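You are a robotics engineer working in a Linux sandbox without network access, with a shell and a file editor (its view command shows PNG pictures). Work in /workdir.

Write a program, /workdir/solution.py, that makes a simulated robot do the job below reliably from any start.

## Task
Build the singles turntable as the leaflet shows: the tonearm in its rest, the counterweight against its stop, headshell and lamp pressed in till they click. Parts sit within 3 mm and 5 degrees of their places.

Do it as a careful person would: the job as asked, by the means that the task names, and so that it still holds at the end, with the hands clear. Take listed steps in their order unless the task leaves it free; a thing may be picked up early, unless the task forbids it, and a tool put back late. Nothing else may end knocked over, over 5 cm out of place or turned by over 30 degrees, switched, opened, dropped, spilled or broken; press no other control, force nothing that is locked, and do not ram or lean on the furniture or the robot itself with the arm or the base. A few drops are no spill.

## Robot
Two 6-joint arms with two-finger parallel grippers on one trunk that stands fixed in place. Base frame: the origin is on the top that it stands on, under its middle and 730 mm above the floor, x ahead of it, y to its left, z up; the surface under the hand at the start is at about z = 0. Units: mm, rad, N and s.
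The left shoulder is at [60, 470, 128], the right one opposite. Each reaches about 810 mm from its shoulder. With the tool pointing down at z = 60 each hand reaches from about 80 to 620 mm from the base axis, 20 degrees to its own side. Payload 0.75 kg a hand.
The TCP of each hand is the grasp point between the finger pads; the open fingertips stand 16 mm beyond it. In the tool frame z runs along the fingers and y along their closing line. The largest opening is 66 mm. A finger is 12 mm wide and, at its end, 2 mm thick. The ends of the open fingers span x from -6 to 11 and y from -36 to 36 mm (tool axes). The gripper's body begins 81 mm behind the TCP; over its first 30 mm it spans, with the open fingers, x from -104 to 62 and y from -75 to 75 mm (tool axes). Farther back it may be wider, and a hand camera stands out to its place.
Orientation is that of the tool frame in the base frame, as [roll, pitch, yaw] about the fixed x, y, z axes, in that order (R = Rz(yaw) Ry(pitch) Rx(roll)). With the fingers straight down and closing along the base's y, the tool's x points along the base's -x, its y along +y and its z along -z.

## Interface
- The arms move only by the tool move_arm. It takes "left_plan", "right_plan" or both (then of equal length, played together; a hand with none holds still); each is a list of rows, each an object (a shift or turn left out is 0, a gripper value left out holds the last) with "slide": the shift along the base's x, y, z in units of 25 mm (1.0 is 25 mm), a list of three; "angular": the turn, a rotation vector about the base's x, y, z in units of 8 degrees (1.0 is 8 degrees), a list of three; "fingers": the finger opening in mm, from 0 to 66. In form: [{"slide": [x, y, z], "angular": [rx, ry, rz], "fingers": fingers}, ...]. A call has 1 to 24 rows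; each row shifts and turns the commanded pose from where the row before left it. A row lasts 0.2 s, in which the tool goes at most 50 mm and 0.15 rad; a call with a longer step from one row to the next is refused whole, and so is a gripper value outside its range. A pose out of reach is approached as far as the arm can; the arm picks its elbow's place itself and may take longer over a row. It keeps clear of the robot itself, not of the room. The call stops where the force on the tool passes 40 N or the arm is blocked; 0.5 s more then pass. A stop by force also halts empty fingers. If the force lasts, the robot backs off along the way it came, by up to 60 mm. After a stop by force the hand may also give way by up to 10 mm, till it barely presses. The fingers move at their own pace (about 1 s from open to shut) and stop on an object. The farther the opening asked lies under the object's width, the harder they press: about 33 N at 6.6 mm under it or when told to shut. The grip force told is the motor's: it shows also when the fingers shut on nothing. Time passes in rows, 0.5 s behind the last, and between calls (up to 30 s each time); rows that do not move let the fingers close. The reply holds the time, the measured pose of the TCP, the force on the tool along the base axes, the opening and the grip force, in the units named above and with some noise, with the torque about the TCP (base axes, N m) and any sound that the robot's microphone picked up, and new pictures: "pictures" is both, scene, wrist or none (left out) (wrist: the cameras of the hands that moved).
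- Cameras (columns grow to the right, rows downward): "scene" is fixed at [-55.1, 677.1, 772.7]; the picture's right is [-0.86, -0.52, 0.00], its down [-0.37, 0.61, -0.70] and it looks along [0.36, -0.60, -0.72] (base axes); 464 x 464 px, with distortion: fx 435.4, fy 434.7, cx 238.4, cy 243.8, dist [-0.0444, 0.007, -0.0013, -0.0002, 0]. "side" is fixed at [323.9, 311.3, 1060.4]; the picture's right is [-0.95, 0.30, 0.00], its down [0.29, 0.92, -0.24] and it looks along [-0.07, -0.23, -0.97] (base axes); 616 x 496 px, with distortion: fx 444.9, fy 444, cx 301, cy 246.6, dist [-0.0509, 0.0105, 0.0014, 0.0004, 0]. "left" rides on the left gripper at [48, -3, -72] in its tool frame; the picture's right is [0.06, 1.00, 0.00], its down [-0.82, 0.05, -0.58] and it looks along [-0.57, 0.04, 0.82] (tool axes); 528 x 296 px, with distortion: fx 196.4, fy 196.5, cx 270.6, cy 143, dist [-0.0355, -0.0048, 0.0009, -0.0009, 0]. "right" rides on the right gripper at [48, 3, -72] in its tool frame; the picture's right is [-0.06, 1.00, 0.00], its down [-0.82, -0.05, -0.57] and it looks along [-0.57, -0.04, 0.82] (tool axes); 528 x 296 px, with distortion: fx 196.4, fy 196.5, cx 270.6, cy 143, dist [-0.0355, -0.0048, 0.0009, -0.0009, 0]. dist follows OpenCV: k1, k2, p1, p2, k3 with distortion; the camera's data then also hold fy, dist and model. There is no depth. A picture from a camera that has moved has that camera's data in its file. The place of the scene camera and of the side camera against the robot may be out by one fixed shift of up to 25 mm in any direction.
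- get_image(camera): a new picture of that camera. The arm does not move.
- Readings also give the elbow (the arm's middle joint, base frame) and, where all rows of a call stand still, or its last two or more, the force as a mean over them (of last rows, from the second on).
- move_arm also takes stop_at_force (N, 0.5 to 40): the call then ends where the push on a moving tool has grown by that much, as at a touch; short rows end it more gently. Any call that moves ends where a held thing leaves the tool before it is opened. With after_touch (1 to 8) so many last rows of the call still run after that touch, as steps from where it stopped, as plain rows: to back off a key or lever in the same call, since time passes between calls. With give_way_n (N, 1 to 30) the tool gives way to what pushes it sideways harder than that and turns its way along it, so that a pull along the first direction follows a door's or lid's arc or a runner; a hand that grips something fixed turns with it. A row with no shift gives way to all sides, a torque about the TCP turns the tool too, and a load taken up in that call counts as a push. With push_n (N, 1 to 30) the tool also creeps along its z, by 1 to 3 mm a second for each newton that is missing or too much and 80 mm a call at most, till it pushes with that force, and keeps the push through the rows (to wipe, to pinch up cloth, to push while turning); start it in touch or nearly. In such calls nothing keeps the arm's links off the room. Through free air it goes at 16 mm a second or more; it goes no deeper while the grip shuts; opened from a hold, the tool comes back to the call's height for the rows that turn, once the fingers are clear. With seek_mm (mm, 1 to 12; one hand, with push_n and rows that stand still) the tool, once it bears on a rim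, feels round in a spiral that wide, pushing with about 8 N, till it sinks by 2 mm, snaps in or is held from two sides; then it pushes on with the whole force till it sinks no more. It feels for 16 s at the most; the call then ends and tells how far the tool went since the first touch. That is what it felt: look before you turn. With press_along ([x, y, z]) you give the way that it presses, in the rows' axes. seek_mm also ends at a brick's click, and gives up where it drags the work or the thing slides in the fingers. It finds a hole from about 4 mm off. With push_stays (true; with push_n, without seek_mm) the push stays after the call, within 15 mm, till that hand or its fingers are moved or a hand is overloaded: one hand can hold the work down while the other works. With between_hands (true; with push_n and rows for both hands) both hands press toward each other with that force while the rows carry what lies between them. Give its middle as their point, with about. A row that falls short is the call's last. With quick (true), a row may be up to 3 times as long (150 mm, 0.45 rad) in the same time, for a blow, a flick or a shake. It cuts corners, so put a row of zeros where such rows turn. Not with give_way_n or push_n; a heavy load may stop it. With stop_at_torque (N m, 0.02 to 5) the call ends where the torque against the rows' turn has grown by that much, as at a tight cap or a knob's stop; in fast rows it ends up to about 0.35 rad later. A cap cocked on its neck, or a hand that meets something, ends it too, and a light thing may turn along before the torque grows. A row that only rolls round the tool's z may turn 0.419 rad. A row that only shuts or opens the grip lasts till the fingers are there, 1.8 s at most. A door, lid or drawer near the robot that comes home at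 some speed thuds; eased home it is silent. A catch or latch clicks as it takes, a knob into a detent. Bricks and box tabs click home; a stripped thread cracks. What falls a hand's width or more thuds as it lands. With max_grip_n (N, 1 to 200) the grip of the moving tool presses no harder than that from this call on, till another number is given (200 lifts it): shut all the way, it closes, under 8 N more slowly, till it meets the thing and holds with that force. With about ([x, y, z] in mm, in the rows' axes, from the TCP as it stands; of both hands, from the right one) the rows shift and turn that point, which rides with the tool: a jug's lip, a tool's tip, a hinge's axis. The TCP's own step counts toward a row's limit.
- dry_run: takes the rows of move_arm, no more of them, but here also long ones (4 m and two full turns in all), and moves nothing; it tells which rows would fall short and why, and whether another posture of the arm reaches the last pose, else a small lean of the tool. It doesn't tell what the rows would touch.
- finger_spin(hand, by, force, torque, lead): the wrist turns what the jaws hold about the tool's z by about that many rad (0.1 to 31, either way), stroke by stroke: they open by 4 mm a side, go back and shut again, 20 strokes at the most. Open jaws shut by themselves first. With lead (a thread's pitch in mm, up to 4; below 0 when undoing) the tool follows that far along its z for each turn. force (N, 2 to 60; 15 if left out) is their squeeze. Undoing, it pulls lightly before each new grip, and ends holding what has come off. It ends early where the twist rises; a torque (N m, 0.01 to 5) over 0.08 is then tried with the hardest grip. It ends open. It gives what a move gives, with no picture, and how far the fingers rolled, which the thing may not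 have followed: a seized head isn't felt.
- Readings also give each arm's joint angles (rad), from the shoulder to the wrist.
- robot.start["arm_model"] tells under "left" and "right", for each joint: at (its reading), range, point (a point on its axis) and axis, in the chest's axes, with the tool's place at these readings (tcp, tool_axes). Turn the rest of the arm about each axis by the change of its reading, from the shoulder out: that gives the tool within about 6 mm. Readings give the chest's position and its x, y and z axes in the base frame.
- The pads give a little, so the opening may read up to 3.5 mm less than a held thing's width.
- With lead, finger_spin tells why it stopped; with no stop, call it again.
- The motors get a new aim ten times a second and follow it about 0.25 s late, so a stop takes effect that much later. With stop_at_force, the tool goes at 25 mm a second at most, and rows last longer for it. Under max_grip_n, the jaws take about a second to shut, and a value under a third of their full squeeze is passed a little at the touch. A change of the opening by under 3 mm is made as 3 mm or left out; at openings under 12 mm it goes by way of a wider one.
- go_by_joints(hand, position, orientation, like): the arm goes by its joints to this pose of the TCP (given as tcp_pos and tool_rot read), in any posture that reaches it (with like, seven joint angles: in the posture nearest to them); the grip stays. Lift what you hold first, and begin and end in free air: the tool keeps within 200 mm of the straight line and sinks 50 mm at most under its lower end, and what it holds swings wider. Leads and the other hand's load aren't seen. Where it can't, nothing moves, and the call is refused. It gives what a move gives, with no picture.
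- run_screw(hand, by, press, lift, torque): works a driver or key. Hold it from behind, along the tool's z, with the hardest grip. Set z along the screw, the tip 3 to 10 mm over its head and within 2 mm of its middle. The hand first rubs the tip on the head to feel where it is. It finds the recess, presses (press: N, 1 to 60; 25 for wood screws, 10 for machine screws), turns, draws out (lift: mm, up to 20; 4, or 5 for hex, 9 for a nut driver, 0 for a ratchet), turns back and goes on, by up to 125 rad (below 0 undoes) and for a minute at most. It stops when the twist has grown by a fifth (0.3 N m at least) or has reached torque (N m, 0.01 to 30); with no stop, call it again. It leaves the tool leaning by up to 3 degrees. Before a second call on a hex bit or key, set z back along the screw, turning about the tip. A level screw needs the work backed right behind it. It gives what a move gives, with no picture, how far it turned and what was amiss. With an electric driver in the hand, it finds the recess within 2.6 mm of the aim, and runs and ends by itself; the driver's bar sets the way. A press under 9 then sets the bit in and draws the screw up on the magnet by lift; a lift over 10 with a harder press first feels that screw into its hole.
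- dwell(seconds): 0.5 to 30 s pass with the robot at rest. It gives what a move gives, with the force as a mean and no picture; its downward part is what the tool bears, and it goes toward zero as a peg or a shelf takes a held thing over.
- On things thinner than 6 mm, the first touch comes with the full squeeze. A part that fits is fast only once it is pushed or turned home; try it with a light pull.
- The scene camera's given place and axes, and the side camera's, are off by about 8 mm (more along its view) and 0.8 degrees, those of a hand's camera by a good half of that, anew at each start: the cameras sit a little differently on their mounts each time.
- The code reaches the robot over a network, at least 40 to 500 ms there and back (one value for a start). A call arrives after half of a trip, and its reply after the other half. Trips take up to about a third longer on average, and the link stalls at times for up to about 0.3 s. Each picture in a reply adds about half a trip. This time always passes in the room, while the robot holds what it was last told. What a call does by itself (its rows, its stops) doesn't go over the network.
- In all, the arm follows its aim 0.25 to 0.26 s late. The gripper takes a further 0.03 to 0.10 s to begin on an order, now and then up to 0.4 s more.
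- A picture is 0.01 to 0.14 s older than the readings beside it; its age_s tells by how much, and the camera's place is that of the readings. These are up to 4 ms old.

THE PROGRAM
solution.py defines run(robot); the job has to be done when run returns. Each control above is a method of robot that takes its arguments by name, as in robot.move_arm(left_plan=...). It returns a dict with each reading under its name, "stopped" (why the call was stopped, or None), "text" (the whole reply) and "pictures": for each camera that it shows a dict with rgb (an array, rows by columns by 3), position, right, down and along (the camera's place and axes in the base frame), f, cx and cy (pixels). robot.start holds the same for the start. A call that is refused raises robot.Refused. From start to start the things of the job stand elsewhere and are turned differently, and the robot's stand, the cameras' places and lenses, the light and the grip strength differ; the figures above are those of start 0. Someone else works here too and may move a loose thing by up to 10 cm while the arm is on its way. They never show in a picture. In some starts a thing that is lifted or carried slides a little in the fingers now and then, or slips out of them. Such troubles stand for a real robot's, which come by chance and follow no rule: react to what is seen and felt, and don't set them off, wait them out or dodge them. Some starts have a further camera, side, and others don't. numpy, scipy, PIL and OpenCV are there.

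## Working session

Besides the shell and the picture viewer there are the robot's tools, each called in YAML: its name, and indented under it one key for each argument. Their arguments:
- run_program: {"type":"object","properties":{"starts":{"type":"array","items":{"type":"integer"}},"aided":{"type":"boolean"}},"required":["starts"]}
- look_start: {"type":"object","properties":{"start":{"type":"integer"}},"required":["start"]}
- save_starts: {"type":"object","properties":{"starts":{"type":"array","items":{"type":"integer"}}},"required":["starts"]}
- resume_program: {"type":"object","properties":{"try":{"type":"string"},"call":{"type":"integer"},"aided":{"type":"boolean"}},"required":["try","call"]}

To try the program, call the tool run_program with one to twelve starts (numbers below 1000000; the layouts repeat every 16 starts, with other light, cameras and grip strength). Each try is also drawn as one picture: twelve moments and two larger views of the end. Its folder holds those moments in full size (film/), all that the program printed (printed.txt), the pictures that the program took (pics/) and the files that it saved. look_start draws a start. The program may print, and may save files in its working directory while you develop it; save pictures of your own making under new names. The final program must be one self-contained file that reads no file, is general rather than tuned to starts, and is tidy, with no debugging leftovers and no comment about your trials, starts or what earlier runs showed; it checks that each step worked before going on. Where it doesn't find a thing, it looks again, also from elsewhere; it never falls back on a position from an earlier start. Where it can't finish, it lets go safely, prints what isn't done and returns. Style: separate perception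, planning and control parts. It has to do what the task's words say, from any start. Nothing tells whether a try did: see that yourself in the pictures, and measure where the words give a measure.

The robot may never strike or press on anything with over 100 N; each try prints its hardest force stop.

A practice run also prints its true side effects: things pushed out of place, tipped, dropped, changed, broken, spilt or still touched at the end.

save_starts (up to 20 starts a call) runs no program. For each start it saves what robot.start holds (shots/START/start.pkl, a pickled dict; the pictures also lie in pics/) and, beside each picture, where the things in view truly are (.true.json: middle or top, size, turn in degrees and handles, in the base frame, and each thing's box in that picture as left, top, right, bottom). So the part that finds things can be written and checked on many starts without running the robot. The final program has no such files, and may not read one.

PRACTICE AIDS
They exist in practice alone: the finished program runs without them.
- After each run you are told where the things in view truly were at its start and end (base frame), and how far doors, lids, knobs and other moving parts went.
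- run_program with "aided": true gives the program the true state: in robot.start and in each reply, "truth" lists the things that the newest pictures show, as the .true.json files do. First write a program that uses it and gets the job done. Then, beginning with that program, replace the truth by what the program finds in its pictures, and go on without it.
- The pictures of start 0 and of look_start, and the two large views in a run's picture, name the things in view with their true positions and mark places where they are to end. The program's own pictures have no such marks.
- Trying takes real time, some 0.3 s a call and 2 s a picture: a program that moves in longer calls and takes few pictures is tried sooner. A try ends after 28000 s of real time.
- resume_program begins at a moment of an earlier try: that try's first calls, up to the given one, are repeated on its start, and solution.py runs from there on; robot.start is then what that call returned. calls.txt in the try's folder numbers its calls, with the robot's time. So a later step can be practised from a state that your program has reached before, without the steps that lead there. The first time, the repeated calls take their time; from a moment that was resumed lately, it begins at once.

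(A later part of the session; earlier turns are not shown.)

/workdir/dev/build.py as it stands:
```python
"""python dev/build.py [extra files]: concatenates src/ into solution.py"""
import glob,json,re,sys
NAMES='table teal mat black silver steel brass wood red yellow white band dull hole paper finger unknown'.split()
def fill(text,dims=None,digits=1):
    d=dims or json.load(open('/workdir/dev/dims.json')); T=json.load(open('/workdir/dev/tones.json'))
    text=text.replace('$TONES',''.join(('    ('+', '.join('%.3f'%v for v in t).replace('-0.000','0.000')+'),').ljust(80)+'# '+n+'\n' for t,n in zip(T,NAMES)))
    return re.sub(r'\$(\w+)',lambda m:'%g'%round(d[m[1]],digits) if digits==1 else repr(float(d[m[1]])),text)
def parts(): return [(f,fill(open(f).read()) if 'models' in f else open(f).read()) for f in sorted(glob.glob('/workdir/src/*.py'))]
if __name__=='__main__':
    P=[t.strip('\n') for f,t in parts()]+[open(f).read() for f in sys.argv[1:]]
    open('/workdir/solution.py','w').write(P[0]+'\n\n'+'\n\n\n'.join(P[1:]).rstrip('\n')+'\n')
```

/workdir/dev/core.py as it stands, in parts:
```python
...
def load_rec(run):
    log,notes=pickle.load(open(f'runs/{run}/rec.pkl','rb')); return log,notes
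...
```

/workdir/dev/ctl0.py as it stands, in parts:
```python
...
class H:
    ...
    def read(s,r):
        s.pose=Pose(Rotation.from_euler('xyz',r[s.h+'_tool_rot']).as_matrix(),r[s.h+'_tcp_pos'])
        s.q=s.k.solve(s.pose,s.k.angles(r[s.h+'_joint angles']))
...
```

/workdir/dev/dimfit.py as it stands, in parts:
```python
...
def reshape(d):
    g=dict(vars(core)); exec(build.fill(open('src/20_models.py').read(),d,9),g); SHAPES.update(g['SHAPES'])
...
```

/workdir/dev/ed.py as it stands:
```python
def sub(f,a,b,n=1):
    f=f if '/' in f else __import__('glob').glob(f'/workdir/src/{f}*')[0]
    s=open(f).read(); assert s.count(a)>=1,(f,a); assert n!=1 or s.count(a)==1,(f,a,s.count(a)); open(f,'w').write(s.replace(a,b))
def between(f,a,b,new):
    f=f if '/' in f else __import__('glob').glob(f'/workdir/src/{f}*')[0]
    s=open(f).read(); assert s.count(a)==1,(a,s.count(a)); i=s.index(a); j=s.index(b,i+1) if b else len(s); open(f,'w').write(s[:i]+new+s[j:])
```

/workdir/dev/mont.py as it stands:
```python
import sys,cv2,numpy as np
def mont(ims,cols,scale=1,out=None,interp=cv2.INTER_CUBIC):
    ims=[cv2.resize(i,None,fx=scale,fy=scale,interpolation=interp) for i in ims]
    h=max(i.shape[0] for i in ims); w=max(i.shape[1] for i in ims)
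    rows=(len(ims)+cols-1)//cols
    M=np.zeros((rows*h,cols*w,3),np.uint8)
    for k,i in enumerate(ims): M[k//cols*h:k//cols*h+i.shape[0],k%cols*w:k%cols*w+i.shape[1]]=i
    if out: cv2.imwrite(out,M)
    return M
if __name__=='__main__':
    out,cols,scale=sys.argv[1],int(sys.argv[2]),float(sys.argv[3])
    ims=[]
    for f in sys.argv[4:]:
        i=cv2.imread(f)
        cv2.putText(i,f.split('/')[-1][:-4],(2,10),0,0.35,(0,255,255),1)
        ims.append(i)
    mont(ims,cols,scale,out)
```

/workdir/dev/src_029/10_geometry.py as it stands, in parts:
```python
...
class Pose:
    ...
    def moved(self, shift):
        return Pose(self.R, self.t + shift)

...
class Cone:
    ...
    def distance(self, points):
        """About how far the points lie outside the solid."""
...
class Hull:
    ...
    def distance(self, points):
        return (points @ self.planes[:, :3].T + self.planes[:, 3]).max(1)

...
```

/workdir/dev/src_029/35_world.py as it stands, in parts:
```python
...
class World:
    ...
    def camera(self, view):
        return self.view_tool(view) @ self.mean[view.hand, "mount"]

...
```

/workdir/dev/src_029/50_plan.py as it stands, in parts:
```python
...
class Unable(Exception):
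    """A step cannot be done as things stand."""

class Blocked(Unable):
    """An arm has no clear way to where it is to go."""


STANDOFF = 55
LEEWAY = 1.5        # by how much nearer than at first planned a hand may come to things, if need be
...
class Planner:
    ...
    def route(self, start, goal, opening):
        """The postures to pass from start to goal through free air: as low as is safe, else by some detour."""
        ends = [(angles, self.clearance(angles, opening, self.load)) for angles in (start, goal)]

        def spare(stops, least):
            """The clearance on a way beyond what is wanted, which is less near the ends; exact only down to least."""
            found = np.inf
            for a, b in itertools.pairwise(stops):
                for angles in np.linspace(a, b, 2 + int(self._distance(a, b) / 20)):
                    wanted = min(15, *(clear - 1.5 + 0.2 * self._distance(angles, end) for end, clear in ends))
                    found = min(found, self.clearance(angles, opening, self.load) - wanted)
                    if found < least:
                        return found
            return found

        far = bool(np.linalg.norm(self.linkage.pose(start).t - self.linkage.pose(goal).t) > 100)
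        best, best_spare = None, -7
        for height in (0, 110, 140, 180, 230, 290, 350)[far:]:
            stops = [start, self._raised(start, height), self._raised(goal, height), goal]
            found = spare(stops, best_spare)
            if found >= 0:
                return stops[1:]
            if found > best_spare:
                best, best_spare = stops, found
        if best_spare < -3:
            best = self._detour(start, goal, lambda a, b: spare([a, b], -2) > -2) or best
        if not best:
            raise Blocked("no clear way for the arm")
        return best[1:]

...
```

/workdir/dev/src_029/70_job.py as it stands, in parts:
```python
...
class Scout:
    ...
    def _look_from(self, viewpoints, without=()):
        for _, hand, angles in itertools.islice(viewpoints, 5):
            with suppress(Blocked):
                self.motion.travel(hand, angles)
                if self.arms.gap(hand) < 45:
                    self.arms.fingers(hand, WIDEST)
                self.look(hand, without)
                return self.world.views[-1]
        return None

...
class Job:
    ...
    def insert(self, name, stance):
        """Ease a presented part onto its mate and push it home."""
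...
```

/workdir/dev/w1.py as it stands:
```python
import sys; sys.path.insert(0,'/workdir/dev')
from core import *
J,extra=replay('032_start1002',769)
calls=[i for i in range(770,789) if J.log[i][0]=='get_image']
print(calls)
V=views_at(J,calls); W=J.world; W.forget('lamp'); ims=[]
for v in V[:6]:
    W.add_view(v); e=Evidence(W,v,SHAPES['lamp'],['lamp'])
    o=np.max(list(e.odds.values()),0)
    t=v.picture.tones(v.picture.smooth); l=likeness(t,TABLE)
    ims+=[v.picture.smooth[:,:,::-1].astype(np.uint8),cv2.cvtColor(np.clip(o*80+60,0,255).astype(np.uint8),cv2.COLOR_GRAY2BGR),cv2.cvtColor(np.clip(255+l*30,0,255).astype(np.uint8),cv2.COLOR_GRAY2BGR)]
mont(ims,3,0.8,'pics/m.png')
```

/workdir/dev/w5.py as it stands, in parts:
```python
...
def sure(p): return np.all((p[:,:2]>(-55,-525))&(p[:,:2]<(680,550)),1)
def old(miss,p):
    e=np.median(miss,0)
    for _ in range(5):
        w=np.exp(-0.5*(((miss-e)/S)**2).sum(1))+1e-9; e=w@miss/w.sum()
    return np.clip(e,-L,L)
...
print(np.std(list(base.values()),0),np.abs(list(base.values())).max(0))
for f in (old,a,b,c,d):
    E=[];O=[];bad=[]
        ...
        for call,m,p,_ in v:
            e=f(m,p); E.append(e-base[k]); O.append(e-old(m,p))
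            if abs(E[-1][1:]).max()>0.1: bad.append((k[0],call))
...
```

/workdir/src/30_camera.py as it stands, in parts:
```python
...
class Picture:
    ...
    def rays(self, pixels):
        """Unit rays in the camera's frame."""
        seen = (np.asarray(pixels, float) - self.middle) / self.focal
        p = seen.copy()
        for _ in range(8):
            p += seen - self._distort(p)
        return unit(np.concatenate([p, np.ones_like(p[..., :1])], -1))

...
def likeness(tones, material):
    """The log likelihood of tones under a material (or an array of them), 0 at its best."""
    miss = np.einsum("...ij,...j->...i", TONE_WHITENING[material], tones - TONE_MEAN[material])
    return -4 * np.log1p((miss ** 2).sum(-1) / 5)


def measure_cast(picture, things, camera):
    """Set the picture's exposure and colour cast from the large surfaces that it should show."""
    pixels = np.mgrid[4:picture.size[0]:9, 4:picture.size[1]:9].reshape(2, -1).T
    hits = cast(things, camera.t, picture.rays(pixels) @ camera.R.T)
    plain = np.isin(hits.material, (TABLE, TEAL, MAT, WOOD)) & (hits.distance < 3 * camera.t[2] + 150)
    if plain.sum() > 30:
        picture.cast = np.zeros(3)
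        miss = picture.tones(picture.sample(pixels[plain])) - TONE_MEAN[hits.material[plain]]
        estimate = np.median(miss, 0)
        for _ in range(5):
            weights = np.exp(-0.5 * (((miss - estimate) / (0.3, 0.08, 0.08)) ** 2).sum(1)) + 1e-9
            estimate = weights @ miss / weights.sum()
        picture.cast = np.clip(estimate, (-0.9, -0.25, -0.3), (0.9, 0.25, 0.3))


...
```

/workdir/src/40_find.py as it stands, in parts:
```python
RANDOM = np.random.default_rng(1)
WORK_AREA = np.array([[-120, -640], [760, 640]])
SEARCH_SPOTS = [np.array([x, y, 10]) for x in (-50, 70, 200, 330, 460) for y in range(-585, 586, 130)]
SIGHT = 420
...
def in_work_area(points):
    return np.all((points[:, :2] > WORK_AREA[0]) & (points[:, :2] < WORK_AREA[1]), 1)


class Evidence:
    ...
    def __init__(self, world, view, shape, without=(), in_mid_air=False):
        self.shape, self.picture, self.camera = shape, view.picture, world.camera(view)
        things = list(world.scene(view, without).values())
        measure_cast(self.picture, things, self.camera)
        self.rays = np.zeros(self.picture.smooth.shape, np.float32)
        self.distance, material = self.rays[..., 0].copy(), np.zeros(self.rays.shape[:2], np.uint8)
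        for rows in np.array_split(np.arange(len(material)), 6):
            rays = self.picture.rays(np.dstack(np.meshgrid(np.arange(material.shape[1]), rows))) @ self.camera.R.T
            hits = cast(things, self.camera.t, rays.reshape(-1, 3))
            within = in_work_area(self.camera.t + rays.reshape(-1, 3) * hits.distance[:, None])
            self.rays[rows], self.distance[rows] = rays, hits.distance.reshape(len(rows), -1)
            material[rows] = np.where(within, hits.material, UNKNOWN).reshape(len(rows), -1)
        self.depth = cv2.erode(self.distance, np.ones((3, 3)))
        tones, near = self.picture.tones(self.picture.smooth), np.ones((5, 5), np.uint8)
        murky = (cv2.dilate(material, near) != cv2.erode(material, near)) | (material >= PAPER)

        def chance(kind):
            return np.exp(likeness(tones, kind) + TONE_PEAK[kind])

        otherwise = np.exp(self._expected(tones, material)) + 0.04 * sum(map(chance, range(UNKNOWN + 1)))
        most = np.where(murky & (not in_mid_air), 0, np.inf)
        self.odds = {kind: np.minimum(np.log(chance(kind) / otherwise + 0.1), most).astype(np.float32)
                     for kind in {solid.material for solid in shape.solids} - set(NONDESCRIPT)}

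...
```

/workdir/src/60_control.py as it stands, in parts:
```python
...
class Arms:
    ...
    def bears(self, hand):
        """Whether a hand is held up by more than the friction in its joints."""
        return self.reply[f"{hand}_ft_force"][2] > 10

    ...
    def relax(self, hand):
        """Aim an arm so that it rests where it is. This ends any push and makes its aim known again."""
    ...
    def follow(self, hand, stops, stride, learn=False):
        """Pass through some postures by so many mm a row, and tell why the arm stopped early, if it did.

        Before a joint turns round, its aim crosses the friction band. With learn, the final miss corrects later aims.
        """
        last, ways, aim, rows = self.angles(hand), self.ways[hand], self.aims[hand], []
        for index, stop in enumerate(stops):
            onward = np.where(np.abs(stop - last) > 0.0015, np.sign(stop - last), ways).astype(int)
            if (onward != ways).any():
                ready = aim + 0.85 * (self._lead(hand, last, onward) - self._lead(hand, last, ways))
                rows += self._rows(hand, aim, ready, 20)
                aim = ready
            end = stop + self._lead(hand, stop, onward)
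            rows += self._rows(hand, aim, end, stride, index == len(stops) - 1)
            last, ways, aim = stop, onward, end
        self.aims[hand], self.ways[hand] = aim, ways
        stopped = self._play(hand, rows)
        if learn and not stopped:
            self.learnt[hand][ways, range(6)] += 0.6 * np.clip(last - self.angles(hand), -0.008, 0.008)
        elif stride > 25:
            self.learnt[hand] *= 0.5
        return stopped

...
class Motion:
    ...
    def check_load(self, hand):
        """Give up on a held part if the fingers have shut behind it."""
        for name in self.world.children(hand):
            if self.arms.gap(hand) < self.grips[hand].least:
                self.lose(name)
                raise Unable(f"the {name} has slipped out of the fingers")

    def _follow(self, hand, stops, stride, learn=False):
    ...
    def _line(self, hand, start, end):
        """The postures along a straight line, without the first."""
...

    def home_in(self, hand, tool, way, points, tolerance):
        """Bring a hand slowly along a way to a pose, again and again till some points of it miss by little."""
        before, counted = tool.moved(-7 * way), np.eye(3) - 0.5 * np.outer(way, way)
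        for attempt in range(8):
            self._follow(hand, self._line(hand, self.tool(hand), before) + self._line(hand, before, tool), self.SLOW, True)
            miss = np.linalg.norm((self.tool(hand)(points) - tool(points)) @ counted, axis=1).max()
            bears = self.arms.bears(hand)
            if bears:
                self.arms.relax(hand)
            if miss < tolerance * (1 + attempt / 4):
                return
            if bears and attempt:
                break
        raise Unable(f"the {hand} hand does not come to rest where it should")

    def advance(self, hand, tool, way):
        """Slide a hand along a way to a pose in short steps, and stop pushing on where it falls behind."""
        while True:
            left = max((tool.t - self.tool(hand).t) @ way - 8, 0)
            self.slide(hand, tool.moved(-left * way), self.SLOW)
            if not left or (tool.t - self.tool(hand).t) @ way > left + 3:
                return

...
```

```bash
cd /workdir && export OMP_NUM_THREADS=1 OPENBLAS_NUM_THREADS=1 && python - <<'E'
s=open('dev/w5.py').read()
s=s.replace("base={","""def e(miss,p):
    e=np.zeros(3)
    for s in (1.5,1.2,1,1,1,1):
        w=np.exp(-0.5*(((miss-e)/S/s)**2).sum(1))+1e-12; e=w@miss/w.sum()
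    return np.clip(e,-L,L)
def g(miss,p):
    e=np.zeros(3)
    for s in range(7):
        w=np.exp(-0.5*(((miss-e)/S)**2).sum(1))+1e-12; e=w@miss/w.sum()
    return np.clip(e,-L,L)
def h(miss,p):
    e=np.zeros(3); w0=np.where(sure(p),1,0.1)
    for s in range(7):
        w=w0*np.exp(-0.5*(((miss-e)/S)**2).sum(1))+1e-12; e=w@miss/w.sum()
    return np.clip(e,-L,L)
base={""").replace("(old,a,b,c,d)","(d,e,g,h)").replace("e=f(m,p); E.append(e-base[k]); O.append(e-old(m,p))","e_=f(m,p); E.append(e_-base[k]); O.append(e_-old(m,p))")
open('dev/w5.py','w').write(s)
E
python dev/w5.py; sed -n 1,60p src/20_models.py | cut -c1-140; cat dev/b2.py | head -40
```

```text
[0.10674825 0.02291734 0.03161978] [0.41338695 0.05797132 0.15371197]
d 3114 sd [0.079 0.01  0.015] >0.06 22 >0.1 20 032: 20 vs old [[0.025, 0.002, 0.004], [0.303, 0.179, 0.177]] []
e 3114 sd [0.079 0.011 0.018] >0.06 33 >0.1 31 032: 31 vs old [[0.001, 0.0, 0.0], [0.317, 0.177, 0.173]] []
g 3114 sd [0.078 0.011 0.016] >0.06 27 >0.1 23 032: 23 vs old [[0.0, 0.0, 0.0], [0.305, 0.177, 0.173]] []
h 3114 sd [0.078 0.009 0.013] >0.06 18 >0.1 14 032: 14 vs old [[0.025, 0.002, 0.004], [0.3, 0.179, 0.177]] []
# ======================================================================================
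# The things. Each is described in its own frame; the kit's frames have x to its back and z up.
# ======================================================================================

(TABLE, TEAL, MAT, BLACK, SILVER, STEEL, BRASS, WOOD, RED, YELLOW, WHITE, BAND, DULL, HOLE, PAPER, FINGER,
 UNKNOWN) = range(17)
NONDESCRIPT = (DULL, UNKNOWN)

# For each material: its mean lightness, red against green and yellow against blue, then the lower triangle
# of the Cholesky factor of their covariance.
TONES = np.array([
$TONES])
TONE_MEAN = TONES[:, :3]
TONE_WHITENING = np.linalg.inv([[[a, 0, 0], [b, c, 0], [d, e, f]] for a, b, c, d, e, f in TONES[:, 3:]])
TONE_PEAK = np.log(np.linalg.det(TONE_WHITENING))

ORIGIN = np.zeros(3)
DECK = $ph
BEARING = np.array([$bx, $by, DECK])
SOCKET = np.array([$sx, $sy, DECK])
PIVOT = np.array([$vx, $vy, DECK])
REST = np.array([$rx, $ry, DECK])
TUBE = np.array([0, 0, $tz])


def hole(axis, through, radius):
    """The dark mouth of a hole in a face that looks along the axis."""
    return rod(axis, through, 0, 0.1, radius, HOLE)


def block(centre, half_x, half_y, heights, material, trust=1.0):
    x, y, z = centre
    return box((x - half_x, x + half_x), (y - half_y, y + half_y), np.add(heights, z), material, trust)


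PLINTH = Shape([
    block(ORIGIN, $px, $py, ($pz0, DECK), TEAL, 0.5),
    block(ORIGIN, 110, 142, (0, $pz0), UNKNOWN, 0),
    rod(Z, BEARING, 0, 0.1, $matr, MAT),
    rod(Z, BEARING, 0, $bearh, $bearr, BRASS),
    hole(Z, BEARING + $bearh * Z, $bearo),
    rod(Z, SOCKET, 0, $sh, $sr, BLACK),
    hole(Z, SOCKET + $sh * Z, 3.3),
    rod(Z, PIVOT, 0, $flh, $flr, SILVER),
    rod(Z, PIVOT, $flh, $vh, $vr, BLACK),
    rod(Z, PIVOT, $vh, $pinh, $pinr, STEEL),
    rod(Z, REST, 0, $rh, $rr, BLACK),
    block(REST, $rt, $rw, ($rh, $rb), BLACK),
    block(REST + $rm * Y, $rt, $rp, ($rb, $rtop), BLACK),
    block(REST - $rm * Y, $rt, $rp, ($rb, $rtop), BLACK)])

BOARD = Shape([
    block(ORIGIN, $bX, $bY, (0, $bh), WOOD),
    rod(Z, ($h1x, $h1y, 0), $bh, $h1h, $h1r, WOOD),
    hole(Z, ($h1x, $h1y, $h1h), $h1o),
    rod(Z, ($h2x, $h2y, 0), $bh, $h2h, $h2r, WOOD),
    hole(Z, ($h2x, $h2y, $h2h), $h2o),
    rod(Z, ($tx, $ty, 0), $bh, $th, $tr, WOOD, 0.5),
    rod(Z, ($tx, $ty, 0), $th, 46, 4.5, WOOD, 0),
    block(($fx, $ty, 0), 4, 8, ($bh, 60), UNKNOWN, 0),
import pickle,numpy as np,glob
D=sum((pickle.load(open(f,'rb')) for f in sorted(glob.glob('dev/b1?.pkl'))),[])
for run,last,name,t,rows in D:
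    b=rows[0]; o=[r for r in rows if r[6]@b[6]<0.7]
    f=lambda r:f's{r[0]:.2f}/{r[1]:.0f} e{r[1]*(r[0]-.4):.0f} o{r[2]:.0f}/{r[3]:.0f} g{r[4]:.0f} t{np.degrees(np.arccos(r[6][2])):.0f}'
    e=max(o,key=lambda r:r[1]*(r[0]-.4)+r[4]) if o else None
    print(run[4:],last[0],name[:4],'T',t['tilt'],'|',f(b),'|',f(o[0]) if o else '','|',f(e) if o and e is not o[0] else '')
```

```bash
cd /workdir && export OMP_NUM_THREADS=1 OPENBLAS_NUM_THREADS=1 && cat dev/ed.py && cp -r src dev/src_032 && grep -n "in_work_area\|WORK_AREA" src/*.py && python - <<'E'
import sys; sys.path.insert(0,'dev')
from ed import *
sub('30','''        estimate = np.median(miss, 0)
        for _ in range(5):
''','''        estimate = np.zeros(3)
        for _ in range(7):
''')
sub('40','''WORK_AREA = np.array([[-120, -640], [760, 640]])
''','''LEAST_TABLE = np.array([[-55, -525], [680, 550]])
WORK_AREA = np.array([[-160, -680], [760, 680]])
''')
sub('40','''    return np.all((points[:, :2] > WORK_AREA[0]) & (points[:, :2] < WORK_AREA[1]), 1)
''','''    return np.all((points[..., :2] > WORK_AREA[0]) & (points[..., :2] < WORK_AREA[1]), -1)


def off_the_table(points, tones):
    """Which of some points in the table's plane lie past its edges, judged strip by strip from their tones."""
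    grey, off = likeness(tones, TABLE) > -7, np.zeros(len(points), bool)
    for along, (low, high) in zip(points.T, LEAST_TABLE.T):
        _, strips, sizes = np.unique(along // 12, return_inverse=True, return_counts=True)
        off |= ((along < low) | (along > high)) & (np.bincount(strips, grey) < 0.5 * sizes)[strips]
    return off
''')
sub('40','''            within = in_work_area(self.camera.t + rays.reshape(-1, 3) * hits.distance[:, None])
            self.rays[rows], self.distance[rows] = rays, hits.distance.reshape(len(rows), -1)
            material[rows] = np.where(within, hits.material, UNKNOWN).reshape(len(rows), -1)
        self.depth = cv2.erode(self.distance, np.ones((3, 3)))
        tones, near = self.picture.tones(self.picture.smooth), np.ones((5, 5), np.uint8)
''','''            self.rays[rows], self.distance[rows] = rays, hits.distance.reshape(len(rows), -1)
            material[rows] = hits.material.reshape(len(rows), -1)
        self.depth = cv2.erode(self.distance, np.ones((3, 3)))
        tones, near = self.picture.tones(self.picture.smooth), np.ones((5, 5), np.uint8)
        points = self.camera.t + self.rays * self.distance[..., None]
        material[~in_work_area(points)] = UNKNOWN
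        bare = material == TABLE
        material[bare] = np.where(off_the_table(points[bare], tones[bare]), UNKNOWN, TABLE)
''')
sub('70','with suppress(Blocked):','with suppress(Unable):')
sub('50','''class Blocked(Unable):
    """An arm has no clear way to where it is to go."""


''','')
sub('50','raise Blocked(','raise Unable(')
E
sed -i 's/range(770,789)/range(770,803)/; s/V\[:6\]/V[::2][:6]/; s/np.clip(255+l\*30,0,255)/(255*(l>-7))/' dev/w1.py && python dev/w1.py
```

```text
def sub(f,a,b,n=1):
    f=f if '/' in f else __import__('glob').glob(f'/workdir/src/{f}*')[0]
    s=open(f).read(); assert s.count(a)>=1,(f,a); assert n!=1 or s.count(a)==1,(f,a,s.count(a)); open(f,'w').write(s.replace(a,b))
def between(f,a,b,new):
    f=f if '/' in f else __import__('glob').glob(f'/workdir/src/{f}*')[0]
    s=open(f).read(); assert s.count(a)==1,(a,s.count(a)); i=s.index(a); j=s.index(b,i+1) if b else len(s); open(f,'w').write(s[:i]+new+s[j:])
src/40_find.py:2:WORK_AREA = np.array([[-120, -640], [760, 640]])
src/40_find.py:8:def in_work_area(points):
src/40_find.py:9:    return np.all((points[:, :2] > WORK_AREA[0]) & (points[:, :2] < WORK_AREA[1]), 1)
src/40_find.py:24:            within = in_work_area(self.camera.t + rays.reshape(-1, 3) * hits.distance[:, None])
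src/40_find.py:168:    good = in_work_area(centres)
[773, 776, 778, 780, 782, 784, 786, 788, 790, 792, 794, 796, 799, 801]
```

View /workdir/pics/m.png

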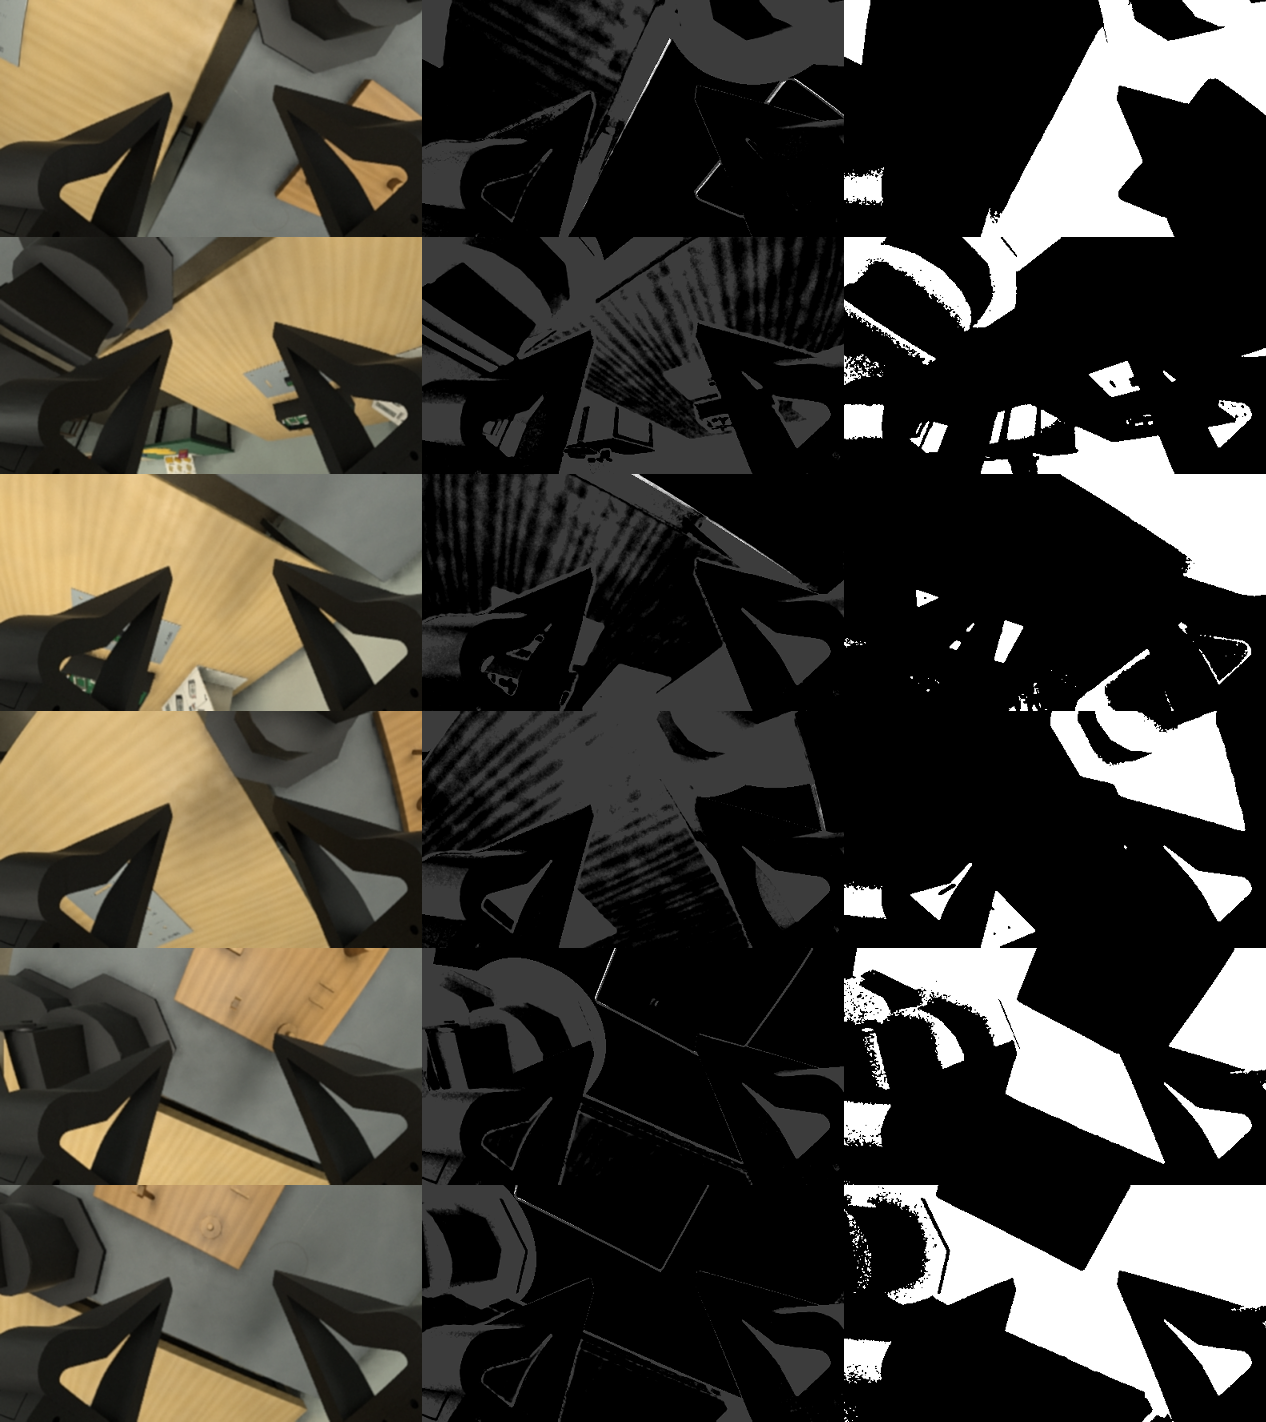

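```bash
cd /workdir && export OMP_NUM_THREADS=1 OPENBLAS_NUM_THREADS=1 && cat > dev/w6.py <<'E'
import sys; sys.path.insert(0,'/workdir/dev')
from core import *
F=[]
for d in sorted(glob.glob('runs/02[2-9]*/rec.pkl')):
    run=d.split('/')[1]; log,notes=load_rec(run)
    for l in notes:
        w=l.split()
        if len(w)>2 and w[1]=='=home_in':
            c=int(w[0]); h=w[2]
            while log[c][0]=='move_arm' and isinstance(log[c][2],dict) and 'push_n' not in log[c][1]:
                F.append((log[c][2][h+'_ft_force'][2],log[c][2][h+'_tcp_pos'][2],run,c)); c-=1
                if c<1: break
f=np.array([x[0] for x in F]); print(len(f),np.percentile(f,[50,90,99,99.5]),[(f>t).sum() for t in (7,8,9,10,12,15,20)])
print([(x[0],x[1],x[2][2:],x[3]) for x in F if x[0]>8.5])
E
time python dev/w6.py
```

```text
2525 [ 2.6   4.4   9.58 15.67] [np.int64(50), np.int64(43), np.int64(32), np.int64(24), np.int64(20), np.int64(13), np.int64(9)]
[(12.5, 16.8, '2_start14', 119), (12.2, 29.5, '2_start14', 212), (10.9, 22.4, '3_start105', 214), (11.2, 22.6, '3_start105', 213), (9.3, 22.2, '3_start105', 212), (9.0, 123.2, '4_start118', 109), (12.1, 22.8, '4_start122', 341), (14.8, 40.7, '4_start124', 224), (9.4, 118.7, '6_start112', 255), (9.8, 117.7, '6_start112', 254), (8.7, 119.3, '6_start112', 261), (29.0, 32.1, '8_start133', 250), (27.8, 32.3, '8_start133', 249), (25.6, 32.3, '8_start133', 248), (20.5, 32.3, '8_start133', 247), (18.8, 32.5, '8_start133', 246), (17.6, 32.2, '8_start133', 245), (29.1, 31.4, '8_start133', 303), (25.9, 31.4, '8_start133', 302), (25.5, 31.5, '8_start133', 301), (23.8, 31.6, '8_start133', 300), (22.7, 31.6, '8_start133', 299), (20.0, 31.7, '8_start133', 298), (17.1, 31.7, '8_start133', 297), (9.5, 34.3, '8_start133', 466), (14.4, 37.7, '8_start133',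 613), (10.3, 15.2, '8_start135', 302), (13.4, 23.2, '8_start137', 295), (9.4, 23.1, '8_start137', 294), (11.4, 32.8, '9_start144', 243), (9.0, 112.9, '9_start144', 292), (12.3, 36.7, '9_start145', 250), (9.3, 16.9, '9_start146', 105), (9.6, 34.0, '9_start148', 317), (9.3, 116.5, '9_start155', 143)]
real	0m5.718s
user	0m2.434s
sys	0m1.092s
```

```bash
cd /workdir && export OMP_NUM_THREADS=1 OPENBLAS_NUM_THREADS=1 && python - <<'E'
import sys; sys.path.insert(0,'dev')
from ed import *
between('60','    def home_in(','    def advance(','''    def home_in(self, hand, goal, way, points, tolerance):
        """Bring a hand slowly along a way to a pose, again and again till some points of it miss by little.

        If it bears on something a few mm early, it is to go no farther than that.
        """
        tool, counted = goal, np.eye(3) - 0.5 * np.outer(way, way)
        for attempt in range(8):
            before = tool.moved(-7 * way)
            self._follow(hand, self._line(hand, self.tool(hand), before) + self._line(hand, before, tool), self.SLOW, True)
            if self.arms.bears(hand):
                self.arms.relax(hand)
                short = max((goal.t - self.tool(hand).t) @ way, 0)
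                if short > 6:
                    break
                tool = goal.moved(-(short + 0.5) * way)
            miss = np.linalg.norm((self.tool(hand)(points) - tool(points)) @ counted, axis=1).max()
            if miss < tolerance * (1 + attempt / 4):
                return
        raise Unable(f"the {hand} hand does not come to rest where it should")

''')
sub('60','if learn and not stopped:','if learn and not stopped and not self.bears(hand):')
E
sed -n '/def follow/,/return stopped/p' src/60_control.py; W=200 dev/m.sh 028_start133 235 262; python dev/build.py dev/trace.py; ls dev/b*.py; head -30 dev/b1.py
```

```text
    def follow(self, hand, stops, stride, learn=False):
        """Pass through some postures by so many mm a row, and tell why the arm stopped early, if it did.

        Before a joint turns round, its aim crosses the friction band. With learn, the final miss corrects later aims.
        """
        last, ways, aim, rows = self.angles(hand), self.ways[hand], self.aims[hand], []
        for index, stop in enumerate(stops):
            onward = np.where(np.abs(stop - last) > 0.0015, np.sign(stop - last), ways).astype(int)
            if (onward != ways).any():
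                ready = aim + 0.85 * (self._lead(hand, last, onward) - self._lead(hand, last, ways))
                rows += self._rows(hand, aim, ready, 20)
                aim = ready
            end = stop + self._lead(hand, stop, onward)
            rows += self._rows(hand, aim, end, stride, index == len(stops) - 1)
            last, ways, aim = stop, onward, end
        self.aims[hand], self.ways[hand] = aim, ways
        stopped = self._play(hand, rows)
        if learn and not stopped and not self.bears(hand):
            self.learnt[hand][ways, range(6)] += 0.6 * np.clip(last - self.angles(hand), -0.008, 0.008)
        elif stride > 25:
            self.learnt[hand] *= 0.5
        return stopped
 237 =look right
 239 =track lamp [341. -170.9 21.7]
 239 =look right
 239 =sight weight [m207 s0.79/106 o2.4] [m207 s0.79/107 o2.4] [m206 s0.79/103 o2.4] 5s
 239 =locate weight [463.1 -232.6 32.5] t90.2 t-e [2.9 -1.4 -0.5] t90
 239 =sits weight False aside 243.3 short 41.8 t10.2 [463.1 -232.6 32.5] t90.2 t-e [2.9 -1.4 -0.5] t90
 239 take weight
 239 =choose_grip weight <right w31.5 d4 lean0 op50 c0.0>
 239 grasp weight
 242 =look right
 244 =look right
 250 =home_in right 4.65 18s
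 251 >> row 1 (right hand): the force on the tool passed its 40 N (the readings are from after the stop) stops so far: 1, the 40 N
 252 >> stops so far: 1, the 40 N
 253 >> stops so far: 1, the 40 N
 254 >> stops so far: 1, the 40 N
 254 UNABLE grasp weight : the fingers have not got hold of the weight
 254 review tonearm
 255 >> stops so far: 1, the 40 N
 256 =look right
 256 =sits tonearm True aside 0.4 short -0.8 t0.3 [353.1 -1.2 90.9] t0.3 t-e [3.9 -3.8 0.1] t90
 256 =review tonearm True
 256 fit weight
 256 locate plinth
 257 >> stops so far: 1, the 40 N
 258 >> stops so far: 1, the 40 N
 259 =look right
 260 >> stops so far: 1, the 40 N
 261 =look right
 261 =sight plinth [m1089 s0.82/117 o1.2] [m1089 s0.82/117 o1.2] [m1089 s0.82/116 o1.2] 8s
 261 =locate plinth [321.1 103.9 53.4] t0.0 t-e [3.9 -3.9 0.6] t0
 261 locate weight
 262 >> stops so far: 1, the 40 N
dev/b1.py
dev/b2.py
dev/b3.py
dev/ba.py
dev/base.py
dev/build.py
from core import *
import re
out=[]
for run in sys.argv[2:]:
    notes=open(f'runs/{run}/notes.txt').read().split('\n'); snaps=sorted(int(f.split('snap')[1][:-4]) for f in glob.glob(f'runs/{run}/snap*.pkl'))
    for i,l in enumerate(notes):
        m=re.match(r'\s*(\d+)\s+locate (hub|adapter)',l)
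        if not m: continue
        name=m[2]; calls=[]
        for l2 in notes[i+1:]:
            if '=look ' in l2: calls.append(int(l2.split()[0]))
            if '=sight '+name in l2 and not '=track' in l2 and len(calls)>=2: 
                last=calls[-2:]
            if '=locate' in l2 or 'UNABLE' in l2: break
        if 'UNABLE' in l2 or len(calls)<2: continue
        J,_=replay(run,max(s for s in snaps if s<=int(m[1]))); W=J.world; W.drop_views()
        if W.parent.get(name) in HANDS: W.forget(name)
        V=views_at(J,last)
        for v in V: observe(W,v,[name])
        t=[t for c in last for t in J.log[c][2].get('truth',[]) if TRUE[t['name']]==name]
        if not t: continue
        t=t[-1]; F=sight(W,name,V,np.array(t['centre']),140)
        rows=[(f.support.share,f.support.count,f.odds,f.pixels,f.merit-max(f.odds,-.2*f.pixels)/50-f.support.count*(f.support.share-.4),f.world.centre(name),f.world.pose(name).R[:,2]) for f in F]
        out.append((run,last,name,t,rows))
pickle.dump(out,open(sys.argv[1],'wb'))
```

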